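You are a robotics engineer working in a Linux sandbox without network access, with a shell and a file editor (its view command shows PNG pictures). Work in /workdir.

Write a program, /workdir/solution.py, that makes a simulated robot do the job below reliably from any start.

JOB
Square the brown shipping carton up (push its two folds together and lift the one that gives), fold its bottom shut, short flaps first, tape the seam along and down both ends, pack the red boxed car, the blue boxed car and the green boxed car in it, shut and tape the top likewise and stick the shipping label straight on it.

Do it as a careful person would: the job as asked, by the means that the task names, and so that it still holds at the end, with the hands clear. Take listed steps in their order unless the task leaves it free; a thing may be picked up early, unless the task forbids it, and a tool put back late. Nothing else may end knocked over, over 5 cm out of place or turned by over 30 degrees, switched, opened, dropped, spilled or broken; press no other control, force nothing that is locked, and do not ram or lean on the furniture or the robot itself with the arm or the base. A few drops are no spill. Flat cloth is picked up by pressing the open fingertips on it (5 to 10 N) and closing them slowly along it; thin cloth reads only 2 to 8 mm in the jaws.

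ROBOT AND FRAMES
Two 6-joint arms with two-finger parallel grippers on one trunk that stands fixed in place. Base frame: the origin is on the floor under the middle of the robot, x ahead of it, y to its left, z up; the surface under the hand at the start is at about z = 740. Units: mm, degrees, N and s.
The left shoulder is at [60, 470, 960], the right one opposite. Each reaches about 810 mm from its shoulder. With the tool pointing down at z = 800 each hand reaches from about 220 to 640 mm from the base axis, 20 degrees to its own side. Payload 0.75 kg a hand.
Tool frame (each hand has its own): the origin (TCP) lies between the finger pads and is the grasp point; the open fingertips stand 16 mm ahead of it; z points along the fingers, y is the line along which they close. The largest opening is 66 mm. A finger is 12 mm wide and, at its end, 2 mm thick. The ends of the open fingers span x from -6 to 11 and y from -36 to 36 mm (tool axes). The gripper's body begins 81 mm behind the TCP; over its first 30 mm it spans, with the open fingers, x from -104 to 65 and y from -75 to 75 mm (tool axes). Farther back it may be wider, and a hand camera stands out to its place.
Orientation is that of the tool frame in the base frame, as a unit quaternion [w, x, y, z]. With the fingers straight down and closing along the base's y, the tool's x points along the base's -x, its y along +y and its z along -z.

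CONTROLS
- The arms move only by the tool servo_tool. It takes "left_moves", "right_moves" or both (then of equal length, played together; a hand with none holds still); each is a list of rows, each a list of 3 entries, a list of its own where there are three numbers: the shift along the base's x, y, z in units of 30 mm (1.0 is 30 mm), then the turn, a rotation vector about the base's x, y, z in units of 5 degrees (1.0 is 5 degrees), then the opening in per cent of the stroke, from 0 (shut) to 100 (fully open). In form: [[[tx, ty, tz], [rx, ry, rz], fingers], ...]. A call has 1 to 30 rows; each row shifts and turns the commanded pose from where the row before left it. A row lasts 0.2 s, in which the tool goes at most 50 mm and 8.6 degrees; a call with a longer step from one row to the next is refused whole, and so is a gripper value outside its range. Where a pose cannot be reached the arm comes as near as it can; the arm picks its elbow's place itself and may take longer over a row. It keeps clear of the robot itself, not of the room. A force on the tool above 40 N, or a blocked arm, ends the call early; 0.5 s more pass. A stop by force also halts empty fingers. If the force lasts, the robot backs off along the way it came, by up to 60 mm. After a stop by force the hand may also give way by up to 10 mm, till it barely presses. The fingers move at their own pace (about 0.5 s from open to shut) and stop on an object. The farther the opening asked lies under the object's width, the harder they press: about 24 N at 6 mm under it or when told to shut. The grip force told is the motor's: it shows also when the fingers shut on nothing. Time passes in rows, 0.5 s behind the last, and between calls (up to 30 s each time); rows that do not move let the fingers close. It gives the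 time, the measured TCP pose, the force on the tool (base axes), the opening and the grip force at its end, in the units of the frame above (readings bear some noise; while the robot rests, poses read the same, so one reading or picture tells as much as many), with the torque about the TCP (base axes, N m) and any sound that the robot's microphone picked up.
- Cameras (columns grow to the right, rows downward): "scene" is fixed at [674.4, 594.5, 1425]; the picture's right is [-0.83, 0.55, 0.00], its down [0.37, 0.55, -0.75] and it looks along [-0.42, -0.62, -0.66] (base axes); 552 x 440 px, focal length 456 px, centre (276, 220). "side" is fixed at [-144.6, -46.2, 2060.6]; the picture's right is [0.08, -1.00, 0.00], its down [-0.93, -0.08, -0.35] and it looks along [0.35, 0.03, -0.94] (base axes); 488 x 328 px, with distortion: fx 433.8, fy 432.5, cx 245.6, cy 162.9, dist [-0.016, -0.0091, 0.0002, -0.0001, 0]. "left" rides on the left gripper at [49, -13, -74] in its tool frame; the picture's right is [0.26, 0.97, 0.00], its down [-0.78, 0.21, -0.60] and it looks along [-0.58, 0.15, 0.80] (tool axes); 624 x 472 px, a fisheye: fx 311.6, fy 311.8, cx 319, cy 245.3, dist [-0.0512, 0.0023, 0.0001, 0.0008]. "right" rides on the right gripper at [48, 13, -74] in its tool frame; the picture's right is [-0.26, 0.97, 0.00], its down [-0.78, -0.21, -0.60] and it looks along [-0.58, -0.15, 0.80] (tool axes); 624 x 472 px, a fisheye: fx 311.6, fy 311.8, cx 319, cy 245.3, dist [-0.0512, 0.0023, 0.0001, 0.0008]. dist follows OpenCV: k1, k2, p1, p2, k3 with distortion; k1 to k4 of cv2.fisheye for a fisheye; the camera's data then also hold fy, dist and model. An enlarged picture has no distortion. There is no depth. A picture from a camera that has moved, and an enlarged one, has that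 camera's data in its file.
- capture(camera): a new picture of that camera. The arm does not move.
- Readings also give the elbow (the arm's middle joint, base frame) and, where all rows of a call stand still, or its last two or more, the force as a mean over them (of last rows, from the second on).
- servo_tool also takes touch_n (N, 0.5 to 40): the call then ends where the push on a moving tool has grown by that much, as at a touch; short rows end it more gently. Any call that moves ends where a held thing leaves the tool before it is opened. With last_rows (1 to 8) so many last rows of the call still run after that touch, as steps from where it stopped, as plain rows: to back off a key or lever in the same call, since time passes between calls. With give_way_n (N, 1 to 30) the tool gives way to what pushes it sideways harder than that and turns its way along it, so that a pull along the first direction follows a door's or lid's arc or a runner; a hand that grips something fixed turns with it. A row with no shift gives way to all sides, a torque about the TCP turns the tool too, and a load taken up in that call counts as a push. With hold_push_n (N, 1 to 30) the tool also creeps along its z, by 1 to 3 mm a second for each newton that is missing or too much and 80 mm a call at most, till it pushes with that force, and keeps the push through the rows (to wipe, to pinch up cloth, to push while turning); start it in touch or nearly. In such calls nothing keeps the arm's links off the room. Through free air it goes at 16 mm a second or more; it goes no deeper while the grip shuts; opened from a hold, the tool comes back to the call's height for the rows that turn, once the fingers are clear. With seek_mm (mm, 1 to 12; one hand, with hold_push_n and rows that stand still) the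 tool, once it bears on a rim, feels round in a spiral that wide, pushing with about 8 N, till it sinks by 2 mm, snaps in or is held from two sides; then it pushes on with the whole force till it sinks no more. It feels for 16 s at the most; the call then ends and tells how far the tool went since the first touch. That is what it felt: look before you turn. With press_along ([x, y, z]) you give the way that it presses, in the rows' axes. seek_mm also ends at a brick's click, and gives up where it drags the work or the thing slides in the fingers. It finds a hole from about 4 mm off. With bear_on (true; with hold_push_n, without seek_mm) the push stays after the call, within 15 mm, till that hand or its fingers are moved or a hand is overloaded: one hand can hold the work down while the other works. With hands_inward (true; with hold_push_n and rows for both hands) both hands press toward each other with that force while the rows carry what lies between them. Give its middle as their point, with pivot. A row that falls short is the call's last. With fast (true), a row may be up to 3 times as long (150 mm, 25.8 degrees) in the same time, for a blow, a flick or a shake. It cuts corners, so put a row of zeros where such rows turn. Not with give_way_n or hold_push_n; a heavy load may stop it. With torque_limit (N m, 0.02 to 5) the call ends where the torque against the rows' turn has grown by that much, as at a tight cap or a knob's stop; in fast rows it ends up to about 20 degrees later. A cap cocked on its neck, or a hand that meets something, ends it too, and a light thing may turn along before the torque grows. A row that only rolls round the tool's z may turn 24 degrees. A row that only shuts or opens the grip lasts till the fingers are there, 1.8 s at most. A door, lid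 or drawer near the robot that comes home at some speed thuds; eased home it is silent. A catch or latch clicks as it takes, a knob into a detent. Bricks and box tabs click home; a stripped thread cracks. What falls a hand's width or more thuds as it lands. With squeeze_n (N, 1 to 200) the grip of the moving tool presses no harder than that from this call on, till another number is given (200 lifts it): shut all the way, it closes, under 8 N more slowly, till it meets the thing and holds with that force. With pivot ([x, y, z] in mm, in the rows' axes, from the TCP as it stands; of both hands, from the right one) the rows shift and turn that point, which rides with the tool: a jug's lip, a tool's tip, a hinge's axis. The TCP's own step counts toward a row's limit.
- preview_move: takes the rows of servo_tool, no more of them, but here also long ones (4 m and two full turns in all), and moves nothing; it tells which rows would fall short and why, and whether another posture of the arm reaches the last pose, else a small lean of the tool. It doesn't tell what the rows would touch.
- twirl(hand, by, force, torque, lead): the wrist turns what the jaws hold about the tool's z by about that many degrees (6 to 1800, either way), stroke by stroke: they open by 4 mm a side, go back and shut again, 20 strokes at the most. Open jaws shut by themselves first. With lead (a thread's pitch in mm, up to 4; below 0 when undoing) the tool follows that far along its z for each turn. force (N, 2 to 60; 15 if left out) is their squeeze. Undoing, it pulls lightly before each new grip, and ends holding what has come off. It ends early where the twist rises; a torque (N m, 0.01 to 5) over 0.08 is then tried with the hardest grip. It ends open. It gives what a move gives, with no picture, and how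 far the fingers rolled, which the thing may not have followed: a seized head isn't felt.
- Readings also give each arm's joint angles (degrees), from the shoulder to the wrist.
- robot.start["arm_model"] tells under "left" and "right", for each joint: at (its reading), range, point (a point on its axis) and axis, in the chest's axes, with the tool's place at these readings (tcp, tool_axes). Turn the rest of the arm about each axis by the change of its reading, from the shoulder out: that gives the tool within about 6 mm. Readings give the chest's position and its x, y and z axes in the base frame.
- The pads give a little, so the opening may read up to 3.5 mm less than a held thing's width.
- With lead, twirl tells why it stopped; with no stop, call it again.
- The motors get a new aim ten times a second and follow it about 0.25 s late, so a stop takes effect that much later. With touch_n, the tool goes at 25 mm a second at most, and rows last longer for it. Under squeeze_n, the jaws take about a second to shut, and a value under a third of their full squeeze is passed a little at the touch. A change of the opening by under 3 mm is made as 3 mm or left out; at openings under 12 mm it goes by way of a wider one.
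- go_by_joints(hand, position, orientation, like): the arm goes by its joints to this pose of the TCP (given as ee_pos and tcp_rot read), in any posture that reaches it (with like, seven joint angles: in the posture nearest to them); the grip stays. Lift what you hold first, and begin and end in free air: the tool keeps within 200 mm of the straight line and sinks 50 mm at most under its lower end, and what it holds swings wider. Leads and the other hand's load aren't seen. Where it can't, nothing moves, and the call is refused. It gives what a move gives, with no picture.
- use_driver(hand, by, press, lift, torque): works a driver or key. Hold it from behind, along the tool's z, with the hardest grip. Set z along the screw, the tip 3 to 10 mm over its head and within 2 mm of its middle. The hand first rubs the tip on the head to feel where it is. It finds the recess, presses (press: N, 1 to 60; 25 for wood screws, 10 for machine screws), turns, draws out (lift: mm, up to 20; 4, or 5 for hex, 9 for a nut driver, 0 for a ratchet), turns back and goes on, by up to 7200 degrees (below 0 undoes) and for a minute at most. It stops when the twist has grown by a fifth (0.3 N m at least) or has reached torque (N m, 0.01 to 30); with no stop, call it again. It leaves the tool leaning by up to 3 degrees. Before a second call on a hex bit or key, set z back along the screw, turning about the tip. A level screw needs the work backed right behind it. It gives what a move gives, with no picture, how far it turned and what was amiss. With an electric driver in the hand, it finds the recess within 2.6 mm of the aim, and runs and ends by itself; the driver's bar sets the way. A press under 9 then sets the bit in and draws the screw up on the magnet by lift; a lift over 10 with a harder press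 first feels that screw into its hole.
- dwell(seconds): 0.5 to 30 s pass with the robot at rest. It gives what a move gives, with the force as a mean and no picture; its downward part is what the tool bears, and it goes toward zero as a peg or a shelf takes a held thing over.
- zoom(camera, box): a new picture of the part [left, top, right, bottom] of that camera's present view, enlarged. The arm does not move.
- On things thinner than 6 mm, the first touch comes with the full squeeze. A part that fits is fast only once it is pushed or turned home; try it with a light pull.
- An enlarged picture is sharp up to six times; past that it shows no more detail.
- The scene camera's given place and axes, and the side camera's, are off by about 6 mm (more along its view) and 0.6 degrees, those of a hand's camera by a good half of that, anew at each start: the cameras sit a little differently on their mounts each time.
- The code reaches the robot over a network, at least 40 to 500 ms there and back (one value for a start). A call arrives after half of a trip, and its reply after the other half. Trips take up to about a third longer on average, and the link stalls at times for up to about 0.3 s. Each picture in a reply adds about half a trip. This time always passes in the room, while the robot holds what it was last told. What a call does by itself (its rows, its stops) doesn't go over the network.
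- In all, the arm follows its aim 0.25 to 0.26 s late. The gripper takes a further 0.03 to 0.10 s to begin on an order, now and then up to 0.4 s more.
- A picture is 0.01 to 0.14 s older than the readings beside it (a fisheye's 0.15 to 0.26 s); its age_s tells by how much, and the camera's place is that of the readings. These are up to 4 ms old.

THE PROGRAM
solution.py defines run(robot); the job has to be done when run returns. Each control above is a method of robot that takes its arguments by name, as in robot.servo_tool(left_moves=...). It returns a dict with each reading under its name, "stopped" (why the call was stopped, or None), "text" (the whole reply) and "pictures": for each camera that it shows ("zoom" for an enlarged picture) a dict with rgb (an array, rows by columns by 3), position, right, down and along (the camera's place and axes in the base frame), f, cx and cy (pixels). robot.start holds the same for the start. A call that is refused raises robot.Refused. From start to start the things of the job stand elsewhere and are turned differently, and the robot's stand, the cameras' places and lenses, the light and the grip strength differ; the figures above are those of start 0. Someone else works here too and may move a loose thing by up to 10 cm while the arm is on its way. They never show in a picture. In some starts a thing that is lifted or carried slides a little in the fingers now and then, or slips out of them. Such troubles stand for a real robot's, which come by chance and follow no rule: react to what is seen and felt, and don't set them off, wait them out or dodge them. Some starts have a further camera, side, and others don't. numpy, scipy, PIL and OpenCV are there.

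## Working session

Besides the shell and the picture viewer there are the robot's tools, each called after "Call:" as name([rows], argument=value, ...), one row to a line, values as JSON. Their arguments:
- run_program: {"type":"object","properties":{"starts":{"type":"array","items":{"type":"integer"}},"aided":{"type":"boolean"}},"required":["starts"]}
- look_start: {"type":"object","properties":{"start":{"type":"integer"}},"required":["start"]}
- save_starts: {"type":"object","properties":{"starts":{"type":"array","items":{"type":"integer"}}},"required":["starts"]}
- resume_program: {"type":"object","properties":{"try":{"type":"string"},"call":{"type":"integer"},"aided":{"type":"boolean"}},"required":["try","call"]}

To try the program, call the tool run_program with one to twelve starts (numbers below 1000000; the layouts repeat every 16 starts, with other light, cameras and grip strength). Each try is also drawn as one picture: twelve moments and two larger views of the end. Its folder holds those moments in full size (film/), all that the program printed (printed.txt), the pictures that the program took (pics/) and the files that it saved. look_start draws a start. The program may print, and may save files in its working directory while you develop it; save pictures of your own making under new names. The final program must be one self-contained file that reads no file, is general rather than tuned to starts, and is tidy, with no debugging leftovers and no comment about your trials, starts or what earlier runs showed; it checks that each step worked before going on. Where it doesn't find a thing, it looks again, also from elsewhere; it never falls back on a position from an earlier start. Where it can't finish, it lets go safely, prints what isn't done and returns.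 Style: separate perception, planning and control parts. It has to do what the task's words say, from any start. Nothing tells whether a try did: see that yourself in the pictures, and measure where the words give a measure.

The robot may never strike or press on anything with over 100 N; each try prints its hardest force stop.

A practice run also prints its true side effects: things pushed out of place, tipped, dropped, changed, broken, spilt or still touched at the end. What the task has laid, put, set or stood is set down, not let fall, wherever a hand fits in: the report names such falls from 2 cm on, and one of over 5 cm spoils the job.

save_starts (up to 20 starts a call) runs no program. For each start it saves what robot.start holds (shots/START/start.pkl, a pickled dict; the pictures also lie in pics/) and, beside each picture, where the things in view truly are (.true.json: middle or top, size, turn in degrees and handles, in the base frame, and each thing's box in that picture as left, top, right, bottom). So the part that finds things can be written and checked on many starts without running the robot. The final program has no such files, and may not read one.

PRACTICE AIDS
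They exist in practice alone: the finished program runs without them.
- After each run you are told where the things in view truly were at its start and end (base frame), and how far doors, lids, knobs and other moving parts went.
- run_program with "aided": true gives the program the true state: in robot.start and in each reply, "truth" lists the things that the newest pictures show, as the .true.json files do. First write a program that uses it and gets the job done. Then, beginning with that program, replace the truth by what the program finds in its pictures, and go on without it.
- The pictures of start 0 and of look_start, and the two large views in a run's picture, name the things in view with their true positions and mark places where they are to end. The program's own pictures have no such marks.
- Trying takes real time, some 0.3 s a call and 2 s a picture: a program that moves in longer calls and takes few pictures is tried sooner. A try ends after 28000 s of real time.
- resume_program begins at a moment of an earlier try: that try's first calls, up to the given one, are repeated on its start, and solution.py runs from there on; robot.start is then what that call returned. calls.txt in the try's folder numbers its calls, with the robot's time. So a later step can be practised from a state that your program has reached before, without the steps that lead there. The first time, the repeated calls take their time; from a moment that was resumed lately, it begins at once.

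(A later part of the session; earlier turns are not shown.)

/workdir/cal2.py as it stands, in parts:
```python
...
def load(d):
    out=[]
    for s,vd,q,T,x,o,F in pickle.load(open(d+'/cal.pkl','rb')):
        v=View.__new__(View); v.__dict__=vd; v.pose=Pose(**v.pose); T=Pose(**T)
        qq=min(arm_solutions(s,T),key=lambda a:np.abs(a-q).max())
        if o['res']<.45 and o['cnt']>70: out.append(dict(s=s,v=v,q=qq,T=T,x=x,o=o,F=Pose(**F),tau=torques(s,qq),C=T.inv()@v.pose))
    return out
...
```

```bash
cd /workdir; cat src/k_ctrl.py src/m_look.py
```

```text
# ---------------------------------------------------------------- control

ROW_SECONDS = 0.2
STROKE = 66.0
NOTHING = np.zeros((0, 4))


class Trouble(Exception):
    """A step did not come off."""


class Arm:
    """One arm: where it truly is (pose), where it is meant to be (aim) and what it was told (sent).

    Its joints sag under gravity and stick within a dead band, so orders lead the aim by both."""

    SAG = vec(0.13, 0.143, 0.167, 0.58, 0.58, 0.58)
    GIVE = vec(0.68, 0.2, 0.19, 1.15, 0.45, 1.5)
    STICK = vec(0.14, 0.28, 0.26, 0.15, 0.15, 0.15)
    STICK_UNDER_LOAD = vec(0, 0.06, 0.03, 0.1, 0.1, 0.1)

    def __init__(self, side):
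        self.side = side
        self.errors = ArmErrors(side)
        self.sent = None
        self.grip = STROKE
        self.hold()

    def read(self, reply):
        key = self.side + "_"
        self.reading = Pose(reply[key + "ee_pos"], from_quat(reply[key + "tcp_rot"]))
        self.joints = np.array(reply[key + "joint angles"], float)[[0, 1, 3, 4, 5, 6]]
        self.force = np.array(reply.get(key + "mean force", reply[key + "ft_force"]), float)
        self.opening = float(reply[key + "opening"])
        if self.sent is None:
            self.give_in()

    @property
    def pose(self):
        return self.errors.tool(self.joints) @ arm_chain(self.side, self.joints)[2].inv() @ self.reading

    @property
    def tip(self):
        return self.pose.at(self.nose)

    def lag(self):
        """From where the nose is to where it is meant to be."""
        return self.aim.at(self.nose) - self.tip

    def hand(self, opening=None):
        """Balls that make up the hand and what it holds."""
        opening = max(self.grip, self.opening) if opening is None else opening
        return np.concatenate([hand_balls(self.side, opening), self.burden])

    def hold(self, balls=NOTHING, load=None, nose=TIP_MIDDLE):
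        """Note what the hand holds: its balls, its mass and middle, and the point that does the pushing."""
        self.burden, self.load, self.nose = balls, load, nose

    def balls(self):
        return arm_balls(self.side, self.posture, self.errors, self.hand())

    def give_in(self):
        """Take the present place as the aim, as the robot does after a stop."""
        self.sent, self.aim, self.posture = self.reading, self.pose, self.joints
        self.lean, self.trim, self.push = np.zeros(6), np.zeros(6), np.zeros(3)

    def recalibrate(self, errors):
        self.errors, self.aim = errors, errors.tool(self.posture)

    def order(self, aim, push):
        """Take on a new aim and a force to push with there; returns the pose to ask for."""
        joints = self.errors.joints(aim, self.posture)
        if joints is None:
            raise Trouble(f"the {self.side} arm cannot reach {aim.p.round()}")
        own, lever = own_weight(self.side, joints), levers(self.side, joints, self.nose)
        borne = -lever @ push
        if self.load:
            borne += levers(self.side, joints, self.load[1])[:, 2] * -9.81 * self.load[0]
        bracing = self.GIVE * (lever @ (push - self.push))
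        self.lean = np.clip(self.lean + (joints - self.posture + bracing) / 0.1, -1, 1)
        self.trim = self.trim * np.exp(-np.abs(joints - self.posture).max() / 25)
        self.aim, self.posture, self.push = aim, joints, push
        stick = self.STICK + self.STICK_UNDER_LOAD * np.abs(own + borne)
        return arm_chain(self.side, joints + self.lean * stick - self.SAG * own - self.GIVE * borne + self.trim)[2]

    def compliance(self):
        """How far (mm) the nose gives for each newton, as a matrix."""
        lever = levers(self.side, self.posture, self.nose)
        return lever.T @ (np.radians(self.GIVE)[:, None] * lever) * 1000

    def felt(self):
        """The force with which the nose pushes, from how the joints are deflected."""
        miss = self.posture - self.errors.joints(self.pose, self.posture)
        doubt = self.STICK + self.STICK_UNDER_LOAD * np.abs(own_weight(self.side, self.posture))
        bends = levers(self.side, self.posture, self.nose) * (self.GIVE / doubt)[:, None]
        return self.push + np.linalg.solve(bends.T @ bends + np.eye(3) / 400, bends.T @ (miss / doubt))

    def row(self, aim, push):
        """The row of servo_tool that heads for an aim."""
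        order = self.order(aim, push)
        shift, spun = order.p - self.sent.p, to_rotvec(order.R @ self.sent.R.T)
        shift *= min(1.0, 49.0 / max(np.linalg.norm(shift), 1e-9))
        spun *= min(1.0, 8.5 / max(np.linalg.norm(spun), 1e-9))
        self.sent = moved_camera(self.sent, np.append(shift, spun))
        return [np.round(shift / 30, 6).tolist(), np.round(spun / 5, 6).tolist(), self.grip / STROKE * 100]

    def correct(self):
        """Lead each joint further toward its aim by what it now falls short."""
        miss = np.clip(self.posture - self.errors.joints(self.pose, self.posture), -2, 2)
        astray = np.abs(miss) > 0.08
        self.trim = self.trim + np.where(astray & (self.lean * np.sign(miss) > 0.5), miss, 0)
        self.lean = np.where(astray, np.sign(miss), self.lean)


class Rig:
    """The robot's controls, in terms of true poses."""

    def __init__(self, robot):
        self.robot = robot
        self.arms = {side: Arm(side) for side in SIDES}
        self.left, self.right = self.arms["left"], self.arms["right"]
        self.table_tints = {}
        self.things = {}
        self.note(robot.start)

    def note(self, reply):
        self.reply = reply
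        for arm in self.arms.values():
            arm.read(reply)
        return reply

    def steps(self, paths, speed, spin):
        """One aim per row for each hand, through its waypoints, the hands keeping step."""
        aims = {side: [self.arms[side].aim] for side in paths}
        for leg in range(max(len(path) for path in paths.values())):
            ends = {side: path[min(leg, len(path) - 1)] for side, path in paths.items()}
            gaps = [aims[side][-1].gap(end) for side, end in ends.items()]
            count = max(1, int(np.ceil(max(max(mm / speed, deg / spin) for mm, deg in gaps) / ROW_SECONDS)))
            for side, end in ends.items():
                start = aims[side][-1]
                aims[side] += [start.toward(end, (k + 1) / count) for k in range(count)]
        return {side: poses[1:] for side, poses in aims.items()}

    def move(self, paths=None, grips=None, pushes=None, speed=180.0, spin=35.0, rest=0, **options):
        """Straight moves through waypoints, openings in mm, pushes in N; returns why they were stopped, or None."""
        paths = {side: [path] if isinstance(path, Pose) else list(path) for side, path in (paths or {}).items()}
        for side, grip in (grips or {}).items():
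            self.arms[side].grip = float(np.clip(grip, 0, STROKE))
            paths.setdefault(side, [self.arms[side].aim])
        for side in pushes or {}:
            paths.setdefault(side, [self.arms[side].aim] * 3)
        return self.play(self.steps(paths, speed, spin), rest, pushes, **options)

    def play(self, aims, rest=0, pushes=None, **options):
        """Send one row for each aim; each hand's push changes evenly on the way."""
        plans = {}
        for side, poses in aims.items():
            now = self.arms[side].push
            plan = list(zip(poses, np.linspace(now, (pushes or {}).get(side, now), len(poses) + 1)[1:]))
            plans[side] = plan + plan[-1:] * rest
        for first in range(0, len(next(iter(plans.values()))), 30):
            rows = {side + "_moves": [self.arms[side].row(aim, push) for aim, push in plan[first:first + 30]]
                    for side, plan in plans.items()}
            stopped = self.note(self.robot.servo_tool(**rows, **options))["stopped"]
            if stopped:
                for side in aims:
                    self.arms[side].give_in()
                return stopped
        return None

    def perform(self, steps, lag=30.0):
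        """Run steps one by one; a stop, or a hand that stays far behind its aim, is trouble."""
        for step in steps:
            stopped = self.move(step.hands, pushes=step.pushes, speed=step.speed, spin=22, rest=1)
            if stopped:
                raise Trouble(stopped)
            if any(np.linalg.norm(self.arms[side].lag()) > lag for side in step.hands):
                raise Trouble("a hand strayed from its way")

    def grip(self, side, opening):
        """Work the fingers; returns the opening that they come to."""
        self.move(grips={side: opening}, rest=3)
        return self.arms[side].opening

    def dwell(self, seconds):
        self.note(self.robot.dwell(seconds=seconds))

    def settle(self, *sides, within=1.5):
        """Trim out what is left between aim and place, in free air."""
        for _ in range(3):
            astray = [arm for arm in map(self.arms.get, sides) if max(arm.aim.gap(arm.pose)) > within]
            if not astray:
                return
            for arm in astray:
                arm.correct()
            self.play({arm.side: [arm.aim] for arm in astray}, rest=1)

    def back_off(self, *sides, by=45.0):
        """End all pushing and draw hands back, against their fingers' direction and a little upward."""
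        self.move({side: self.arms[side].pose for side in sides}, pushes={side: np.zeros(3) for side in sides}, rest=1)
        ways = {side: [arm.aim.shifted(by * way) for way in (0.4 * EZ - arm.aim.z, 0.7 * EZ - 0.4 * arm.aim.z, EZ)
                       if self.room(side).follow([arm.aim.shifted(by * way)], arm.posture)]
                for side, arm in self.arms.items() if side in sides}
        if any(ways.values()):
            self.move({side: way[0] for side, way in ways.items() if way}, speed=70, rest=1)

    def room(self, side, without=(), hand=None, alone=False):
        """What an arm has to keep clear of, leaving out the things whose names begin as given."""
        arm, other = self.arms[side], self.arms[SIDES[side == "left"]]
        boxes = {name: box for name, box in {**FIXTURES, **self.things}.items() if not name.startswith(tuple(without))}
        return Room(side, arm.errors, arm.hand() if hand is None else hand, boxes, None if alone else other.balls())

    def best_posture(self, side, poses, without=(), hand=None):
        return self.room(side, without, hand, alone=True).best_posture(poses, self.arms[side].posture)

    def ease(self, steps, grips, without=("carton",)):
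        """The room (mm) that each hand, empty and so far open, has on these steps."""
        for side, grip in grips.items():
            yield self.best_posture(side, track(steps, side), without, hand_balls(side, grip))[1]

    def clearance(self, boxes, without):
        """The least distance from these blocks to other things."""
        return self.room("left", ("table", *without)).block_gaps(np.concatenate([box.balls(26) for box in boxes])).min()

    def begin(self, steps, grips, without=("carton",), pace=1.0):
        """Bring each hand to the start of the steps, in the posture from which it follows them best."""
        postures = {side: self.best_posture(side, track(steps, side), without, self.arms[side].hand(grip))[0]
                    for side, grip in grips.items()}
        if any(posture is None for posture in postures.values()):
            raise Trouble("it is out of reach")
        for number, side in enumerate(grips):
            if number == 0:
                self.make_way(side, postures[side])
            self.go(side, postures[side], grips[side], pace)
        self.settle(*grips)

    def make_way(self, side, posture):
        """Park the other arm if it is idle and stands where this one is to go."""
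        other = self.arms[SIDES[side == "left"]]
        if not other.push.any() and not len(other.burden) and self.room(side).gaps(posture)[-1] < 45:
            self.park(other.side)

    def park(self, *sides):
        for side in sides:
            self.go(side, rest_joints(side))

    def go(self, side, posture, grip=None, pace=1.0):
        """Take an arm round all known things to a posture."""
        arm = self.arms[side]
        if np.abs(posture - arm.posture).max() < 0.05 and grip in (None, arm.grip):
            return
        route = self.room(side, hand=arm.hand(max(grip or 0, arm.grip, arm.opening))).route(arm.posture, posture)
        if route is None:
            raise Trouble(f"the {side} arm finds no way")
        arm.grip = arm.grip if grip is None else grip
        stopped = self.travel(side, route, pace)
        if not stopped and np.linalg.norm(arm.lag()) > 20:
            stopped = self.swing(side, posture)
        if stopped:
            raise Trouble(f"the {side} arm was stopped on its way: {stopped}")

    def travel(self, side, route, pace=1.0):
        """Move by the joints through postures; where the wrist is nearly straight, rows won't do."""
        arm, postures = self.arms[side], []
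        arm.trim = np.zeros(6)
        route = [arm.posture] + list(np.reshape(route, (-1, 6)))
        for a, b in zip(route, route[1:]):
            probes = [arm.errors.tool(q) for q in np.linspace(a, b, 9)]
            mm, deg = 8 * np.max([p.gap(q) for p, q in zip(probes, probes[1:])], axis=0)
            count = int(max(mm / 215, deg / 38, np.abs(b - a).max() / 46) / pace / ROW_SECONDS) + 1
            postures += list(np.linspace(a, b, count + 1)[1:])
        while postures:
            bent = [q[4] * np.sign(arm.posture[4]) > WRIST_BENT for q in postures]
            count = bent.index(False) if False in bent else len(bent)
            rows, postures = [arm.errors.tool(q) for q in postures[:count]], postures[count:]
            stopped = rows and self.play({side: rows}, 0 if postures else 2, {side: np.zeros(3)})
            if postures and not stopped:
                beyond = [k for k, q in enumerate(postures) if abs(q[4]) > WRIST_BENT] or [len(postures) - 1]
                for count in beyond[:9:2]:
                    stopped = self.swing(side, postures[count])
                    if stopped != "refused":
                        break
                postures = postures[min(count + 1, len(postures) - 1):] if abs(arm.posture[4]) > WRIST_BENT else []
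            if stopped:
                return stopped
        return None

    def swing(self, side, joints):
        """Go to a posture by the joints."""
        arm, pose = self.arms[side], arm_chain(side, joints)[2]
        try:
            stopped = self.note(self.robot.go_by_joints(
                hand=side, position=pose.p.tolist(), orientation=to_quat(pose.R),
                like=np.insert(joints, 2, 0.0).tolist()))["stopped"]
        except self.robot.Refused:
            return "refused"
        arm.give_in()
        if not stopped:
            arm.sent, arm.aim, arm.posture = pose, arm.errors.tool(joints), joints
        return stopped

    def view(self, camera, picture):
        """A picture with the camera's true pose, its colour cast and what the robot itself hides of it."""
        view = View(picture)
        view.camera = camera
        if camera in self.arms:
            arm = self.arms[camera]
            view.joints = nearest_joints(camera, arm.reading, arm.joints)
            view.mount = arm.reading.inv() @ view.pose
            view.pose = arm.errors.camera(view)
        view.hide(np.concatenate([arm_balls(side, arm.joints, arm.errors, hand_balls(side, arm.opening))
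                                  for side, arm in self.arms.items()]))
        if camera not in self.table_tints:
            self.table_tints[camera] = table_tint(view)
        view.table_tint = self.table_tints[camera]
        return view

    def look(self, camera):
        return self.view(camera, self.robot.capture(camera=camera)["pictures"][camera])


# ---------------------------------------------------------------- looking: what stands where

Thing = namedtuple("Thing", "shape height yaws side distance boxes")
CARS = {f"{colour} car": colour for colour in ("red", "blue", "green")}
THINGS = {"gun": Thing(GUN, TABLE, range(0, 360, 8), "right", 280, gun_boxes),
          "feeder": Thing(FEEDER, LABEL_HEIGHT, range(-160, -19, 8), "right", 200, feeder_boxes),
          **{name: Thing(car_shape(colour), TABLE + CAR[2] / 2, range(0, 180, 10), "left", 200, car_boxes)
             for name, colour in CARS.items()}}
SURE = 0.42


def within(a, b, mm, degrees):
    return bool(np.all(np.less(a.gap(b), (mm, degrees))))


class Watch:
    """Keeps track of the things on the table by looking at them, and tells the rig what is in its way."""

    def __init__(self, rig):
        self.rig = rig
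        self.places = {}
        self.flat = self.carton = self.former = None
        self.skew = 0.0
        start = [rig.view(camera, picture) for camera, picture in rig.robot.start["pictures"].items()]
        self.fixed = [view.camera for view in start if view.camera not in SIDES]
        self.views = start

    def note(self, name, frame, boxes=None):
        self.places[name] = frame
        self.rig.things.update({f"{name} {part}": box for part, box in (boxes or THINGS[name].boxes)(frame).items()})

    def forget(self, name):
        self.rig.things = {key: box for key, box in self.rig.things.items() if not key.startswith(name)}

    def look_from(self, side, target, distance, elevation=60.0, unlike=()):
        """A picture of a target by a hand's camera, from another bearing than the pictures in unlike; [] if none."""
        rig, bearings = self.rig, [yaw_of(view.pose.p - target) for view in unlike]
        posture = view_posture(rig.room(side), rig.arms[side].posture, target, distance, elevation, bearings)
        if posture is None:
            return []
        rig.go(side, posture)
        return [rig.look(side)]

    def overview(self):
        """Pictures of the whole table, by the fixed cameras and by each empty hand from high up."""
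        views = []
        for side, arm in self.rig.arms.items():
            if not len(arm.burden):
                for across in (60, 330):
                    views += self.look_from(side, vec(450, -across * SIDE[side], TABLE), 380, 70)
                self.rig.park(side)
        return views + [self.rig.look(camera) for camera in self.fixed]

    def survey(self):
        """Find the flat carton, calibrate both arms on it, and spot all other things."""
        rig = self.rig
        for side in SIDES:
            rig.swing(side, rest_joints(side))
        for attempt in range(3):
            self.views = (self.overview() if attempt else self.views) + [rig.look(camera) for camera in self.fixed]
            self.note_flat(spot(self.views, FLAT_CARTON, TABLE, range(-135, -44, 5)))
            if self.calibrate():
                break
        else:
            raise Trouble("the flat carton is not found")
        self.views += self.overview()
        self.note("leaflet", find_leaflet(self.views[-6:]).frame, leaflet_boxes)
        for name in THINGS:
            self.note(name, self.spot(name, self.views))

    def spot(self, name, views, near=None):
        """Roughly where a thing is; the gun's handle is as red as a car."""
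        thing, gun = THINGS[name], self.places.get("gun")
        taken = [gun.at(x, 0, 0) for x in (-130, -60, 34)] if name == "red car" else []
        return spot(views, thing.shape, thing.height, thing.yaws, near, taken)

    def calibrate(self):
        """Sight the flat carton from many postures; true if enough of the sightings agree."""
        rig, flat, shots = self.rig, self.flat, []
        errors = {side: ArmErrors(side) for side in SIDES}
        for side, arm in rig.arms.items():
            known = len(shots)
            for posture in survey_postures(side, flat, 9):
                rig.travel(side, posture)
                view = rig.look(side)
                self.views.append(view)
                sighting = sight_flat_carton(view, flat, 45 if len(shots) < known + 3 else 25)
                if sighting:
                    shots.append((side, view.joints, view.mount, sighting))
                    if len(shots) <= known + 3:
                        flat, errors, _ = calibrate_arms(shots, flat, errors)
                        arm.recalibrate(errors[side])
            rig.travel(side, rest_joints(side))
        if not shots:
            return False
        flat, errors, misfits = calibrate_arms(shots, flat, errors)
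        agreeing = [shot[0] for shot, misfit in zip(shots, misfits) if misfit < 6]
        if min(map(agreeing.count, SIDES)) < 6:
            errors = {side: ArmErrors(side) for side in SIDES}
        for side, arm in rig.arms.items():
            arm.recalibrate(errors[side])
        for view in self.views:
            if view.camera in SIDES:
                view.pose = errors[view.camera].camera(view)
        self.note_flat(flat)
        return min(map(agreeing.count, SIDES)) >= 6

    def note_flat(self, flat):
        self.flat, self.carton = flat, None
        self.rig.things["carton"] = flat_box(flat)

    def flat_stayed(self, sides):
        """Whether the flat carton lies where it did, as the hands see it from where they are."""
        fit = fit_on_table([self.rig.look(side) for side in sides], FLAT_CARTON, self.flat)
        return fit.agreement > SURE and within(fit.frame, self.flat, 9, 3)

    def find_flat(self):
        """Find the flat carton anew; true if it is there."""
        middle, views = self.flat.at(SHORT / 2, 0, 0), []
        for side in SIDES * 2:
            views += self.look_from(side, middle, 340, 75, views)
            self.rig.park(side)
            rough = fit_on_table(views, FLAT_CARTON, spot(views, FLAT_CARTON, TABLE, range(-135, -44, 5)))
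            sightings = [(sight_flat_carton(view, rough.frame, 12), view.pose) for view in views]
            sightings = [pair for pair in sightings if pair[0]]
            if len(sightings) >= 2:
                self.note_flat(place_flat_carton(sightings, rough.frame))
                return True
            middle = rough.frame.at(SHORT / 2, 0, 0) if rough.agreement > SURE else middle
        return False

    def find(self, name):
        """Look at a thing from close by; where it isn't seen, search for it, from elsewhere too."""
        thing, views = THINGS[name], []
        for attempt in range(6):
            place = self.places[name]
            if attempt == 3:
                views, place = [], self.spot(name, self.overview())
            views += self.look_from(thing.side, place.p, thing.distance * (1 + 0.25 * len(views)), 62, views)
            fit = fit_on_table(views, thing.shape, place)
            if fit.agreement < SURE + 0.1 and views:
                rough = self.spot(name, views, place.p)
                fit = max(fit, fit_on_table(views, thing.shape, rough), key=lambda each: each.agreement)
            if fit.agreement > SURE:
                self.note(name, fit.frame)
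                if within(fit.frame, place, 40, 180):
                    return fit.frame
        raise Trouble(f"the {name} is not found")

    def stayed(self, name):
        """Whether a thing lies about where it did, as the hand that is about to take it sees it."""
        thing, place = THINGS[name], self.places[name]
        fit = fit_on_table([self.rig.look(thing.side)], thing.shape, place, (6, 6, 4))
        if fit.agreement < SURE - 0.1 or not within(fit.frame, place, 8, 6):
            return False
        self.note(name, place.toward(fit.frame, 0.6))
        return True

    def in_hand(self, side, shape, held, pivot, spread, views):
        """A thing's frame in the tool's, as pictures show it; None if they don't."""
        tool = self.rig.arms[side].pose
        fit = fit_held(views, shape, tool @ held, pivot, spread)
        return tool.inv() @ fit.frame if fit.agreement > SURE - 0.1 else None

    def expect(self, carton):
        """Note what the carton should be like after a step."""
        self.former, self.carton = self.carton, carton
        self.rig.things["carton"] = carton_box(carton)

    def see_carton(self):
        """Look at the carton from two sides, and from more where that leaves doubt."""
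        guesses, views = [self.carton], []
        if self.former and not within(self.former.rim, self.carton.rim, 20, 10):
            guesses.append(self.former)
        sides = [side for side, arm in self.rig.arms.items() if not len(arm.burden)]
        for _ in range(3):
            for side in (sides * 2)[:2]:
                views += self.look_from(side, self.carton.rim.at(0, 0, -30), 340, 52, views)
            for guess in guesses:
                carton, self.skew, agreement = fit_carton(views, guess)
                if agreement > SURE + 0.1:
                    self.expect(carton)
                    self.former = None
                    return
        raise Trouble("the carton is not found as expected")

    def carton_stayed(self, views):
        """Whether the carton stands where it did, by pictures from the hands that are about to touch it."""
        rim, depth, flaps = self.carton
        fit = fit_on_table(views, carton_shape(depth, flaps), rim)
        return fit.agreement > SURE - 0.1 and within(fit.frame, rim, 14, 6)
```

```bash
cd /workdir; cat src/dev.py; cat tl.py ed.py; cat exp/z1.py; cat dr.sh
```

```text
# ---------------------------------------------------------------- dev helpers
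import pickle, time, sys, os, traceback
from PIL import Image
np.set_printoptions(precision=1, suppress=True, linewidth=220)
_log=None
def log(*a):
    global _log
    if _log is None: _log=open('log.txt','w')
    print(*a,file=_log,flush=True)
def short(n): return n.replace('brown shipping ','').replace('carton ','')
def iv(v): return '('+','.join(str(int(round(x))) for x in v)+')'
class Spy:
    def __init__(s,robot): s._r=robot; s.start=robot.start; s.Refused=robot.Refused; s.n=0; s.truth={}; s.fresh={}; s.clock=0; s.take(robot.start)
    def take(s,r):
        if 'truth' in r and r.get('pictures'): s.fresh={short(t['name']):t for t in r['truth']}; s.truth.update(s.fresh)
        s.clock=r.get('clock',s.clock)
    def __getattr__(s,k):
        f=getattr(s._r,k)
        def g(**kw):
            r=f(**kw); s.n+=1; s.take(r)
            snd=[l for l in r['text'].split('\n') if l and not l.startswith(('stops so far','left_','right_','clock','chest','left joints allow','right joints allow','stopped'))] if k!='capture' else []
            if r.get('stopped') or snd: log('    !',s.n,k,r.get('stopped') or '',str(snd)[:200])
            return r
        return g
def _enc(v):
    if isinstance(v,Pose): return ('POSE',v.p,v.R)
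    if isinstance(v,Box): return ('BOX',v.frame.p,v.frame.R,v.half*2)
    if isinstance(v,ArmErrors): return ('ERR',v.side,v.values)
    if isinstance(v,Grip): return ('GRIP',*map(_enc,v))
    if isinstance(v,Carton): return ('CARTON',_enc(v.rim),v.depth,v.flaps)
    if isinstance(v,dict): return {k:_enc(x) for k,x in v.items()}
    if isinstance(v,list): return [_enc(x) for x in v]
    return v
def _dec(v):
    if isinstance(v,tuple) and v and isinstance(v[0],str):
        if v[0]=='POSE': return Pose(*v[1:])
        if v[0]=='BOX': return Box(Pose(*v[1:3]),v[3])
        if v[0]=='ERR': return ArmErrors(*v[1:])
        if v[0]=='GRIP': return Grip(*map(_dec,v[1:]))
        if v[0]=='CARTON': return Carton(_dec(v[1]),*v[2:])
    if isinstance(v,dict): return {k:_dec(x) for k,x in v.items()}
    if isinstance(v,list): return [_dec(x) for x in v]
    return v
def dump_view(v,name,**extra):
    d=_enc({k:x for k,x in v.__dict__.items() if k in('pose','f','c','fisheye','dist','size','camera','joints','mount','table_tint')}); d['png']=cv2.imencode('.png',v.rgb)[1]; d['hid']=np.packbits(v.hidden); d['extra']=_enc(extra)
    pickle.dump(d,open(name+'.view','wb'))
def read_view(path):
    d=pickle.load(open(path,'rb')); v=View.__new__(View); v.rgb=cv2.imdecode(d.pop('png'),1); h=d.pop('hid'); v.hidden=np.unpackbits(h)[:v.rgb.shape[0]*v.rgb.shape[1]].reshape(v.rgb.shape[:2])>0
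    v.tint=v.table_tint=None; v.ballots={}; v.__dict__.update(_dec(d)); v.name=os.path.basename(path)[:-5]; return v
def tpose(t): return Pose(t['centre'],rot_z(t['yaw']))
def tgun(t):
    c,h=vec(*t['centre']),vec(*t['handles'][0]); R=rot_z(t['yaw']); return Pose((c+h)/2-R@vec(-47,8.5,29),R)
def tight(rig,side,pose,without=()):
    room=rig.room(side,without); out=[]
    for q in rig.arms[side].errors.solutions(pose):
        g=room.gaps(q); n=room.names+['arm']; out.append(f"{iv(q)} m{joint_margin(q):.0f} "+' '.join(f'{n[k]}:{g[k]:.0f}' for k in np.argsort(g)[:3]))
    log('tight',side,' | '.join(out))
def wrapf(owner,name,after=None,before=None):
    f=owner[name] if isinstance(owner,dict) else getattr(owner,name)
    def g(*a,**k):
        c=before and before(*a,**k); r=f(*a,**k); after and after(r,*a,**k); return r
    owner.__setitem__(name,g) if isinstance(owner,dict) else setattr(owner,name,g)
J=None; DRY=False
def instrument():
    G=globals()
    def init(s,*a):
        Exception.__init__(s,*a); st=traceback.extract_stack()[:-1]; log('  TROUBLE',J.rig.robot.n,*a,'@',' '.join(f'{f.name}:{f.lineno}' for f in st[-6:] if f.name not in('g','dev_run')))
    Trouble.__init__=init
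    def looked(v,rig,cam):
        v.name=f'v{rig.robot.n:04d}{cam}'; w=J.watch
        dump_view(v,v.name,truth=rig.robot.fresh,carton=w.carton,flat=w.flat,places=w.places,arms={s:a.pose for s,a in rig.arms.items()},held=J.held)
    DRY or wrapf(Rig,'look',looked)
    perform=Rig.perform
    def perf(rig,steps,lag=30.):
        out=[]
        try:
            for s in steps:
                try: perform(rig,[s],lag)
                finally: out.append('/'.join(iv(rig.arms[k].lag()) for k in s.hands))
        finally: DRY or log('   do',sys._getframe(1).f_code.co_name,sys._getframe(1).f_lineno,f'#{rig.robot.n}',' '.join(out))
    Rig.perform=perf
    wrapf(Rig,'grip',lambda r,rig,side,o: log('   grip',side,o,r))
    def chosen(r,options,rate,*a,**k):
        if any(f.name=='choose' for f in traceback.extract_stack()) or G.get('INNER'): return
        who=sys._getframe(2).f_code.co_name
        if who in('best_pinch','best_drag','best_grip','best_labelling','best_home') and r[1]>8: return
        log('  chose',who,desc(r[0]),'%.0f'%r[1])
        if r[1]<5:
            G['INNER']=1
            for o in ([r[0]] if r[0] is not None else [o for o,c in sorted(options,key=lambda p:p[1])[:2]]):
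                v=[]
                for x in rate(o):
                    v.append('%.0f'%x)
                    if x<-99: break
                log('  rated',who,desc(o),' '.join(v))
            G['INNER']=0
    wrapf(G,'choose',chosen)
    def explain(rig,steps,grips,without=('carton',),pace=1):
        for side,grip in grips.items():
            hand=rig.arms[side].hand(grip); P=track(steps,side); q,sc=rig.best_posture(side,P,without,hand)
            if q is not None and sc<5:
                room=rig.room(side,without,hand,True); P=[a.toward(b,x) for a,b in zip(P,P[1:]+P[-1:]) for x in (0,.25,.5,.75)]; w=[]
                for i,q in enumerate(room.follow(P,q) or []): g=room.gaps(q)[:-1]; w.append(min((g.min(),room.names[g.argmin()]),(2*joint_margin(q),'joint'),(q[2]-20,'elbow'),(2*abs(q[4])-10,'wrist'))+(i/4,iv(q)))
                log('  tight',[f.name for f in traceback.extract_stack() if f.name in dir(Job) and f.name not in('at_carton','achieve','attempt')][-1],side,'%.0f'%sc,'%.0f %s step%.1f %s'%min(w) if w else '')
    wrapf(Rig,'begin',before=explain)
    if DRY: return
    nm=lambda views:','.join(getattr(v,'name','?')[1:6] for v in views[:5])
    def shadow(stuff,frame):
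        T=J.rig.robot.fresh; k={'red':'red boxed car','blue':'blue boxed car','green':'green boxed car','tape':'red tape gun','dark':'shipping label','paper':'shipping label'}.get(stuff)
        if k not in T or 'centre' not in T[k]: return ''
        t=J.gauge@(tgun(T[k]) if stuff=='tape' else tpose(T[k])); return f"err{iv(frame.p-t.p)} {wrap(yaw_of(frame.x)-yaw_of(t.x),180):.0f} tilt{T[k].get('tilt')}"
    def fitted(r,views,shape,frame,*a):
        who=sys._getframe(2).f_code.co_name
        if who!='fit_carton': log('  fit',who,shape[0].stuff,nm(views),desc(r.frame),'d',np.round(r.values,1),'a%.2f'%r.agreement,shadow(shape[0].stuff,r.frame))
    wrapf(G,'fit_on_table',fitted); wrapf(G,'fit_held',fitted)
    def cfit(r,views,e):
        T=J.rig.robot.truth; s=' '.join(''.join(w[0] for w in k.split())+'=%g'%t['now'] for k,t in sorted(T.items()) if 'now' in t and abs(t['now'])>0.9 and k not in ('back wall','right wall'))
        if 'inside' in T: t=J.gauge@Pose(T['inside']['top'],rot_z(T['inside']['yaw'])); s+=f" err{iv((r[0].rim.p-t.p)[:2])} {wrap(yaw_of(r[0].rim.x)-yaw_of(t.x),180):.0f}"
        log('  carton',nm(views),desc(r[0].rim),'d',iv(r[0].rim.p-e.rim.p),iv(r[0].flaps),'skew%.0f a%.2f'%r[1:],'|',s)
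    wrapf(G,'fit_carton',cfit)
    wrapf(G,'calibrate_arms',lambda r,shots,*a: len(shots)>7 and log('  calib',len(shots),iv(r[2]),desc(r[0])))
    wrapf(G,'spot',lambda r,views,shape,*a: log('  spot',shape[0].stuff,desc(r)))
def desc(o):
    if isinstance(o,Pose): return f'{iv(o.p)}{yaw_of(o.x):.0f}'
    if isinstance(o,Grip): return 'G'+iv(o.at.p)+iv(o.at.z*10)
    if isinstance(o,(tuple,list)): return '['+' '.join(map(desc,o))+']'
    return str(o)
def state(job):
    w=job.watch; r=job.rig
    return _enc(dict(arms={k:a.__dict__ for k,a in r.arms.items()},things=r.things,tints=r.table_tints,truth=r.robot.truth,watch={k:v for k,v in w.__dict__.items() if k not in('rig','views')},job={k:v for k,v in job.__dict__.items() if k not in('rig','watch')}))
def dev_run(robot,first=0,last=99,ck=None,after=None):
    global J
    robot=Spy(robot); instrument()
    if ck:
        n,d=pickle.load(open(f'/workdir/runs/{ck}/stage{first}.pkl','rb')); d=_dec(d); robot.start=dict(robot.start,pictures={}); robot.n=n
    job=J=Job(robot); job.gauge=Pose()
    if ck:
        for s,a in d['arms'].items(): job.rig.arms[s].__dict__.update(a)
        job.rig.things=d['things']; job.rig.table_tints=d['tints']; robot.truth={**d['truth'],**robot.truth}; job.watch.__dict__.update(d['watch']); job.__dict__.update(d['job']); job.rig.note(robot.start)
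    for k,(name,stage) in list(enumerate(job.stages()))[first:last+1]:
        log('STAGE',k,name,'call',robot.n,'clock',robot.clock,'cpu %.0f'%time.process_time())
        try: stage()
        except (Trouble,robot.Refused) as e: log('GAVE UP',repr(e)); return job
        if k==0 and 'carton' in robot.truth and not DRY:
            c=robot.truth['carton']; job.gauge=job.watch.flat@Pose(c['centre'][:2]+[740],rot_z(c['yaw'])).inv(); log('  gauge',iv(job.watch.flat.p-c['centre']),'%.1f'%yaw_of(job.gauge.x))
        job.rig.dwell(0.5); pickle.dump((robot.n,state(job)),open(f'stage{k+1}.pkl','wb'))
    log('END call',robot.n,'clock',robot.clock,'cpu %.0f'%time.process_time()); after and after(job)
    return job
import sys,glob,os,json
exec(''.join(open(f).read() for f in sorted(glob.glob('/workdir/src/[a-z]_*.py')))+open('/workdir/src/dev.py').read())
def rectify(v, frame, xr, yr, scale=2):
    xs=np.arange(xr[0],xr[1],1/scale); ys=np.arange(yr[1],yr[0],-1/scale)
    X,Y=np.meshgrid(xs,ys); P=frame.at(np.stack([X,Y,0*X],-1))
    px=v.pixels(P).astype(np.float32)
    return cv2.remap(v.rgb,px[...,0],px[...,1],cv2.INTER_CUBIC)
def grid(ims,cols,out='m.png',w=None):
    if w: ims=[cv2.resize(i,(w,int(i.shape[0]*w/i.shape[1])),interpolation=cv2.INTER_AREA) for i in ims]
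    H=max(i.shape[0] for i in ims);W=max(i.shape[1] for i in ims); rows=(len(ims)+cols-1)//cols
    M=np.zeros((H*rows,W*cols,3),np.uint8)
    for k,i in enumerate(ims): M[(k//cols)*H:(k//cols)*H+i.shape[0],(k%cols)*W:(k%cols)*W+i.shape[1]]=i
    Image.fromarray(M).save(out)
def ruled(v,F,xr,yr,scale,step=10,gamma=1):
    im=rectify(v,F,xr,yr,scale); im=(255*(im/255)**gamma).astype(np.uint8); o=im.copy()
    for x in range(int(np.ceil(xr[0]/step))*step,xr[1],step):
        X=int((x-xr[0])*scale); cv2.line(o,(X,0),(X,9999),(255,0,0) if x==0 else (0,255,255),1)
    for y in range(int(np.ceil(yr[0]/step))*step,yr[1],step):
        Y=int((yr[1]-y)*scale); cv2.line(o,(0,Y),(9999,Y),(255,0,0) if y==0 else (0,255,255),1)
    im=cv2.addWeighted(im,.75,o,.25,0)
    for x in range(int(np.ceil(xr[0]/step/2))*step*2,xr[1],step*2): cv2.putText(im,str(x),(int((x-xr[0])*scale),10),0,.35,(255,255,0))
    for y in range(int(np.ceil(yr[0]/step/2))*step*2,yr[1],step*2): cv2.putText(im,str(y),(0,int((yr[1]-y)*scale)),0,.35,(255,255,0))
    return im
def last(): return sorted(glob.glob('/workdir/runs/*'))[-1]+'/'
def layout(d):
    L=pickle.load(open(d+'/layout.pkl','rb')); L['C']=_dec(L['C']); L['V']={os.path.basename(f)[:-5]:read_view(f) for f in sorted(glob.glob(d+'/*.view'))}
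    W={}
    for n,v in L['V'].items():
        if v.table_tint is None: v.table_tint=W[v.camera]=W[v.camera] if v.camera in W else table_tint(v)
    return L
def tpose(t): return Pose(t['centre'],rot_z(t['yaw']))
def tgun(t):
    c,h=vec(*t['centre']),vec(*t['handles'][0]); R=rot_z(t['yaw']); return Pose((c+h)/2-R@vec(-47,8.5,29),R)

def overlay(v,shape,frame,bal=None,crop=True,size=300):
    im=v.rgb.copy() if bal is None else cv2.cvtColor((127+127*ballot(v,bal)).astype(np.uint8),cv2.COLOR_GRAY2RGB); K=3
    im=cv2.resize(im,None,fx=K,fy=K,interpolation=cv2.INTER_CUBIC); A=[]
    for part in shape:
        for px in v.pixels(frame.at(part.rings)): cv2.polylines(im,[np.int32((px+.5)*K)],True,(255,0,255),1,cv2.LINE_AA); A.append(px)
    if crop:
        A=np.concatenate(A).clip(0,v.size); c=(A.min(0)+A.max(0))/2; h=max(np.ptp(A,axis=0).max()/2+15,30)
        im=cv2.getRectSubPix(im,(int(2*h*K),)*2,tuple(map(float,c*K))); im=cv2.resize(im,(size,size),interpolation=cv2.INTER_AREA)
    return im
def rep(f,old,new,n=1):
    p='/workdir/src/'+f; s=open(p).read()
    assert s.count(old)>=1, (f,'missing',old[:60])
    assert n==0 or s.count(old)==n, (f,'count',s.count(old),old[:60])
    open(p,'w').write(s.replace(old,new))
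def between(f,a,b,new):
    p='/workdir/src/'+f; s=open(p).read(); assert s.count(a)==1,(f,s.count(a),a); i=s.index(a); j=s.index(b,i+1) if b else len(s)
    open(p,'w').write(s[:i]+new+s[j:])
def zoomat(robot,cam,p,half,name):
    v=View(robot.capture(camera=cam)['pictures'][cam]); c=v.pixels(vec(*p)); h=half*v.f[0]/np.linalg.norm(vec(*p)-v.pose.p)
    b=[int(max(0,c[0]-h)),int(max(0,c[1]-h)),int(min(v.size[0],c[0]+h)),int(min(v.size[1],c[1]+h))]
    Image.fromarray(robot.zoom(camera=cam,box=b)['pictures']['zoom']['rgb']).save(name+'.png')
#!/bin/bash
# dr.sh a b : dry runs on two cores
m=$(( ($1+$2)/2 )); export OMP_NUM_THREADS=1 OPENBLAS_NUM_THREADS=1; python3 dry.py $1:$m > /tmp/d1.txt & python3 dry.py $m:$2 > /tmp/d2.txt; wait; cat /tmp/d1.txt /tmp/d2.txt | cut -c1-${3:-330}
```

```bash
cd /workdir; ls runs | tail -8; ls runs/084_start1 | head -80 | tr '\n' ' '; echo; python3 -c "
import json
for t in json.load(open('shots/0/pics/000_scene.true.json')): print(str(t)[:260])
" 2>&1 | head -40; ls exp | tr '\n' ' '
```

```text
080_start20
080_start21
080_start22
080_start23
081_start1
082_start1
083_start1
084_start1
calls.txt film film.png log.txt pics printed.txt solution.py stage10.pkl stage11.pkl stage12.pkl stage4.pkl stage5.pkl stage6.pkl stage7.pkl stage8.pkl stage9.pkl v0138left.view v0139right.view v0154left.view v0156right.view v0163right.view v0173left.view v0175right.view v0180right.view v0181left.view v0200left.view v0202right.view v0205right.view v0211left.view v0218left.view v0219right.view v0248left.view v0250left.view v0261left.view v0262right.view v0277left.view v0279right.view v0284left.view v0285right.view v0300left.view v0302right.view v0310left.view v0311right.view v0321left.view v0323right.view v0327left.view v0332left.view v0337left.view v0341left.view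 v0343right.view v0345right.view v0351left.view v0359left.view v0362left.view v0371left.view v0375left.view v0377right.view v0379right.view v0386left.view v0394left.view v0397left.view v0405left.view v0407left.view v0409right.view v0411right.view v0418left.view v0430right.view v0443left.view v0445right.view v0451left.view v0452right.view v0467left.view v0469right.view v0477right.view v0487left.view v0489right.view v0493right.view v0494left.view v0512left.view v0514right.view 
time_s
things
c1.py e1.py e10.py e11.py e12.py e13.py e14.py e15.py e16.py e17.py e18.py e19.py e2.py e20.py e21.py e22.py e23.py e24.py e25.py e26.py e27.py e28.py e29.py e3.py e30.py e31.py e32.py e33.py e34.py e35.py e36.py e37.py e38.py e39.py e4.py e40.py e41.py e42.py e43.py e44.py e45.py e46.py e47.py e48.py e49.py e5.py e50.py e51.py e52.py e53.py e54.py e6.py e7.py e8.py e9.py fo.py p1.py sq.py z1.py 
```

```bash
cd /workdir; cut -c1-230 runs/084_start1/log.txt | sed -n '/STAGE 5/,/STAGE 6/p;/STAGE 12/,$p'
```

```text
STAGE 5 taping the bottom call 203 clock 431.5 cpu 10
  fit stayed tape 0205r (367,-336,740)-51 d [ 2.3 -1.4 -0.5] a0.81 err(2,-2,0) 1 tilt0
   do reach_for 1990 #206 (0,-1,0)
   do reach_for 1992 #207 (-1,0,-1)
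   grip right 0 21.9
   do lift 2002 #209 (1,-1,2)
  fit carton_stayed card 0211l (352,-36,920)-26 d [4.6 0.2 0.4] a0.80 
   do run_tape 2252 #212 (3,1,-1)
  fit in_hand tape 0218l,0219r (535,-97,1040)178 d [ 2.9  1.  -3.2  0.7] a0.71 err(43,19,-18) -0 tilt87
   do roll 2256 #220 (-3,1,2)
   do roll 2256 #222 (-2,-1,1)
    ! 223 servo_tool  ['heard: rip']
    ! 224 servo_tool  ['heard: rip']
    ! 225 servo_tool  ['heard: rip']
   do roll 2256 #225 (5,-7,-1) (6,-9,-2) (6,-10,-2)
   do roll 2256 #226 (4,-12,-7)
    ! 231 servo_tool  ['heard: rip']
    ! 232 servo_tool  ['heard: rip, rip']
   do roll 2256 #233 (-1,-5,-6) (4,-8,-2) (8,-11,-2) (8,-10,1) (7,-7,0) (5,-7,0) (5,-7,0)
   do run_tape 2270 #234 (-2,-1,3)
    ! 237 servo_tool  ['heard: rip, rip, rip']
   do roll 2256 #237 (8,-8,1)
   do run_tape 2273 #238 (-2,1,0)
   do run_tape 2275 #242 (2,-1,-1)
    ! 243 servo_tool  ['heard: rip, rip, rip, rip']
  TROUBLE 243 a hand strayed from its way @ achieve:1929 lay:2232 run_tape:2276 roll:2256 perf:2562 perform:1544
   do roll 2256 #243 (25,-4,22)
   grip left 30 28.8
  carton 0248l,0250l (342,-30,920)-26 d (-6,6,0) (80,90,80,90) skew-0 a0.84 | bbf=90.3 btf=1.5 fbf=90.3 ftf=1.8 lbf=90 lw=89.5 rbf=90 err(-2,-2) 0
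    ! 251 servo_tool  ['heard: snap']
   do set_down 2009 #253 (-1,0,-6)
   do set_down 2013 #255 (0,-1,1)
STAGE 6 turning the carton over call 256 clock 549.1 cpu 15
STAGE 12 taping the top call 515 clock 1058.3 cpu 51
  fit stayed tape 0518r (369,-335,740)-49 d [ 3.6 -0.1  0.9] a0.83 err(1,-1,0) 1 tilt0
   do reach_for 1990 #519 (2,1,1)
   do reach_for 1992 #523 (2,-1,-1)
   grip right 0 21.9
   do lift 2002 #528 (0,-2,2)
  fit carton_stayed card 0530l (361,-36,848)-19 d [ 2.5 -0.9 -1.6] a0.75 
   do run_tape 2252 #531 (2,-2,0)
  fit in_hand tape 0535l,0536r (550,-68,966)-167 d [ 3.8  1.7 -3.1  1.2] a0.71 err(39,29,-18) 1 tilt86
   do roll 2256 #537 (-1,0,1)
   do roll 2256 #540 (0,-1,-1)
    ! 541 servo_tool  ['heard: rip']
    ! 542 servo_tool  ['heard: rip']
    ! 543 servo_tool  ['heard: rip']
   do roll 2256 #543 (5,-5,0) (5,-9,0) (5,-9,0)
   do roll 2256 #544 (6,-8,-2)
    ! 549 servo_tool  ['heard: rip']
    ! 550 servo_tool  ['heard: rip, rip']
   do roll 2256 #551 (-1,-5,-2) (4,-9,-1) (10,-11,-1) (11,-10,1) (8,-8,0) (4,-5,0) (5,-5,0)
   do run_tape 2270 #552 (-1,-1,0)
    ! 554 servo_tool  ['heard: rip, rip, rip']
   do roll 2256 #554 (4,-6,-1)
   do run_tape 2273 #555 (1,-1,1)
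   do run_tape 2275 #556 (2,-3,-1)
    ! 557 servo_tool  ['heard: rip, rip, rip, rip']
   do roll 2256 #560 (21,1,20) (16,-1,15) (12,-1,11) (8,-2,5)
    ! 562 servo_tool  ['heard: rip']
   do roll 2256 #562 (-9,5,4) (-10,4,1)
   do roll 2256 #565 (3,-2,4) (0,-1,4) (1,-2,4)
   do run_tape 2279 #566 (0,-2,1)
    ! 567 servo_tool  ['heard: snap']
  carton 0572l,0574l (360,-32,848)-17 d (1,3,0) (80,90,80,90) skew0 a0.80 | bbf=90 btf=90.3 fbf=90 ftf=90.1 lbf=89.7 ltf=90 lw=90 rbf=89.7 rtf=90 err(-1,-2) -0
  chose place_shut_carton (380,60,848)-70 20
  fit carton_stayed card 0579l (358,-30,848)-17 d [-1.7  2.5  0.7] a0.77 
   do drag 2420 #588 (-1,-1,4) (0,0,-2) (0,0,-2) (6,5,-2) (5,6,-2) (3,4,-2) (4,3,-2) (3,4,-2) (2,-1,2)
  carton 0590l,0592l (380,47,848)-52 d (0,-13,0) (80,90,80,90) skew-0 a0.80 | bbf=90 btf=90.3 fbf=90 ftf=90.1 lbf=89.7 ltf=90 lw=90 rbf=89.7 rtf=90 err(-2,-1) -1
  fit carton_stayed card 0594l (383,48,848)-51 d [3.  0.3 0.6] a0.77 
   do drag 2420 #603 (0,-1,1) (0,-1,0) (0,-1,0) (1,2,-1) (3,3,0) (5,4,0) (5,4,0) (2,2,-1) (3,0,2)
  carton 0605l,0607l (382,48,848)-52 d (2,-12,0) (80,90,80,91) skew0 a0.77 | bbf=90 btf=90.3 fbf=90 ftf=90.1 lbf=89.7 ltf=90 lw=90 rbf=89.7 rtf=90 err(-1,-2) -0
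  fit carton_stayed card 0611l (382,49,848)-51 d [0.3 1.2 0. ] a0.75 
   do drag 2420 #620 (0,0,1) (-1,0,-1) (-1,0,-1) (0,2,0) (2,3,-1) (3,4,-1) (3,3,0) (1,2,-1) (2,0,2)
  carton 0622l,0624l (382,48,848)-51 d (2,-12,0) (80,90,80,91) skew0 a0.77 | bbf=90 btf=90.3 fbf=90 ftf=90 lbf=89.7 ltf=90 lw=90 rbf=89.7 rtf=90 err(0,-2) -0
  TROUBLE 624 it does not slide @ <module>:74 run:2633 tape_top:2214 place_shut_carton:2425 achieve:1936
GAVE UP Trouble('it does not slide')
```

```bash
cd /workdir; python3 -c "
import json
d=json.load(open('shots/0/pics/000_scene.true.json'))
for t in d['things']: print(str(t)[:330])
"; tail -30 runs/084_start1/printed.txt; cat exp/e54.py
```

```text
{'name': 'brown shipping carton', 'centre': [297.0, 29.0, 742.0], 'size': [200.0, 106.0, 4.0], 'yaw': -61.0, 'tilt': 0, 'foot_top_z': [740.0, 743.0], 'box': [246, 249, 336, 286]}
{'name': 'red boxed car', 'centre': [226.0, 232.0, 761.0], 'size': [122.0, 52.0, 43.0], 'yaw': 85.0, 'tilt': 0, 'foot_top_z': [740.0, 783.0], 'box': [343, 260, 410, 331]}
{'name': 'brown shipping carton inside', 'top': [256.0, 7.0, 816.0], 'size': [188.0, 133.0], 'yaw': -61.0}
{'name': 'blue boxed car', 'centre': [338.0, 291.0, 761.0], 'size': [122.0, 52.0, 43.0], 'yaw': -85.0, 'tilt': 0, 'foot_top_z': [740.0, 783.0], 'box': [312, 307, 389, 389]}
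{'name': 'green boxed car', 'centre': [529.0, 259.0, 761.0], 'size': [122.0, 52.0, 43.0], 'yaw': 63.0, 'tilt': 0, 'foot_top_z': [740.0, 783.0], 'box': [219, 347, 258, 440]}
{'name': 'shipping label', 'centre': [430.0, -291.0, 815.0], 'size': [76.0, 114.0, 0.0], 'yaw': -77.0, 'tilt': 0, 'foot_top_z': [814.0, 816.0], 'box': [124, 152, 185, 186]}
{'name': 'brown shipping carton back wall', 'centre': [367.0, -97.0, 751.0], 'moves': 'turns', 'axis': [-0.88, -0.48, 0.0], 'pivot': [415.0, -185.0, 749.0], 'now': 178.0, 'shut_open': [90.0, 0.0], 'box': [169, 199, 274, 258]}
{'name': 'brown shipping carton back bottom flap', 'centre': [288.0, -141.0, 751.0], 'handles': [[279.0, -183.0, 751.0]], 'moves': 'turns', 'axis': [0.48, -0.88, 0.0], 'pivot': [320.0, -123.0, 751.0], 'now': 0.0, 'shut_open': [90.0, 0.0], 'box': [199, 182, 288, 225]}
{'name': 'brown shipping carton back top flap', 'centre': [446.0, -54.0, 751.0], 'handles': [[471.0, -40.0, 751.0]], 'moves': 'turns', 'axis': [-0.48, 0.88, 0.0], 'pivot': [413.0, -72.0, 751.0], 'now': 0.0, 'shut_open': [90.0, 0.0], 'box': [148, 226, 247, 281]}
{'name': 'brown shipping carton left wall', 'centre': [283.0, 53.0, 748.0], 'moves': 'turns', 'axis': [-0.88, -0.48, 0.0], 'pivot': [319.0, -10.0, 749.0], 'now': 2.0, 'shut_open': [90.0, 0.0], 'box': [250, 226, 335, 283]}
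{'name': 'brown shipping carton front bottom flap', 'centre': [218.0, -14.0, 742.0], 'handles': [[177.0, 0.0, 742.0]], 'moves': 'turns', 'axis': [-0.48, 0.88, 0.0], 'pivot': [250.0, 4.0, 742.0], 'now': 0.0, 'shut_open': [90.0, 0.0], 'box': [273, 208, 344, 248]}
{'name': 'brown shipping carton front top flap', 'centre': [376.0, 73.0, 742.0], 'handles': [[401.0, 87.0, 742.0]], 'moves': 'turns', 'axis': [0.48, -0.88, 0.0], 'pivot': [343.0, 55.0, 742.0], 'now': 0.0, 'shut_open': [90.0, 0.0], 'box': [207, 259, 313, 313]}
{'name': 'brown shipping carton left bottom flap', 'centre': [208.0, 12.0, 748.0], 'handles': [[194.0, -22.0, 749.0]], 'moves': 'turns', 'axis': [0.48, -0.87, 0.03], 'pivot': [240.0, 30.0, 748.0], 'now': 0.0, 'shut_open': [90.0, 0.0], 'box': [274, 207, 344, 249]}
{'name': 'brown shipping carton left top flap', 'centre': [359.0, 95.0, 748.0], 'handles': [[384.0, 109.0, 748.0]], 'moves': 'turns', 'axis': [-0.48, 0.87, -0.03], 'pivot': [327.0, 77.0, 748.0], 'now': 0.0, 'shut_open': [90.0, 0.0], 'box': [232, 256, 314, 310]}
{'name': 'label feeder', 'centre': [456.0, -285.0, 777.0], 'size': [120.0, 118.0, 75.0], 'yaw': -77.0, 'tilt': 0, 'foot_top_z': [740.0, 815.0], 'box': [109, 154, 183, 221]}
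{'name': 'carton leaflet', 'centre': [668.0, -101.0, 873.0], 'size': [420.0, 193.0, 265.0], 'yaw': -84.0, 'tilt': 0, 'foot_top_z': [740.0, 1005.0], 'box': [0, 156, 182, 398]}
def run(robot):
    rig=mkrig(robot,'078_start1',662); L,R=rig.left,rig.right; rim=rig.kw['rim']; cam=np.sign(rig.kw['P'].x@rig.kw['Lb'].x)
    S=rim@Pose((0,-10,2.2)); log('plan',R.posture,cam)
    def hold(y,z,pitch=17): return reaching(S.at(0,y,z),axes_zx(turn(S.x,-pitch)@S.y,cam*S.x))
    press=lambda y,z,x=0: reaching(S.at(x,y,z),axes_zx(turn(rim.y,-25)@-EZ,-rim.x))
    R.burden=Box.between(Pose(),(-35,-28,17),(41,28,115)).balls()
    q,sc=rig.best_posture('right',[hold(-30,90),hold(-43,5)],('carton',),0); log('plan',q,sc); rig.go('right',q,rest=2,pace=.6); rig.settle('right'); R.burden=R.burden[:0]
    log(S.local(tlab(rig).p)); film(rig,rim.p,130,('right','scene')); snap(rig,'side','f00',vec(800,0,810),110)
    for y,z in ((-30,55),(-34,40),(-40,24),(-42,12)):
        s=rig.move({'right':hold(y,z)},speed=30,rest=2); rp(rig,rim,f'lay{z}',s,False); log(S.local(tlab(rig).p)); film(rig,rim.p,130,('scene',))
    q,sc=rig.best_posture('left',[press(22,50),press(22,0),press(-30,0)],('carton',),34); log('plan',q,sc); rig.go('left',q,grip=34,rest=2); rig.settle('left'); mark(rig,'laid',S=S,cam=cam)
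    s=rig.move({'left':press(22,0)},speed=40,rest=1); s=rig.move(pushes={'left':-8*EZ},rest=1); rp(rig,rim,'press',s,False); film(rig,rim.p,130,('left',)); log(S.local(tlab(rig).p))
    s=rig.move({'right':hold(-42,12)},grips={'right':14},speed=30,rest=2); rp(rig,rim,'open',s,False); film(rig,rim.p,130,('right','scene'))
    s=rig.move({'right':hold(-85,12)},speed=25,rest=2); rp(rig,rim,'back',s,False); film(rig,rim.p,130,('right','scene')); log(S.local(tlab(rig).p))
    rig.move({'right':R.aim.advanced(-60)}); mark(rig,'free'); s=rig.move({'left':press(-32,0)},speed=30,rest=2); rp(rig,rim,'wipe',s,False)
    rig.move({'left':press(-32,60)},pushes={'left':0*EZ}); rig.go('left',rest_joints('left')); log(S.local(tlab(rig).p)); film(rig,rim.p,130,('right','scene')); mark(rig,'label'); log(rig.robot.truth['shipping label'])
```

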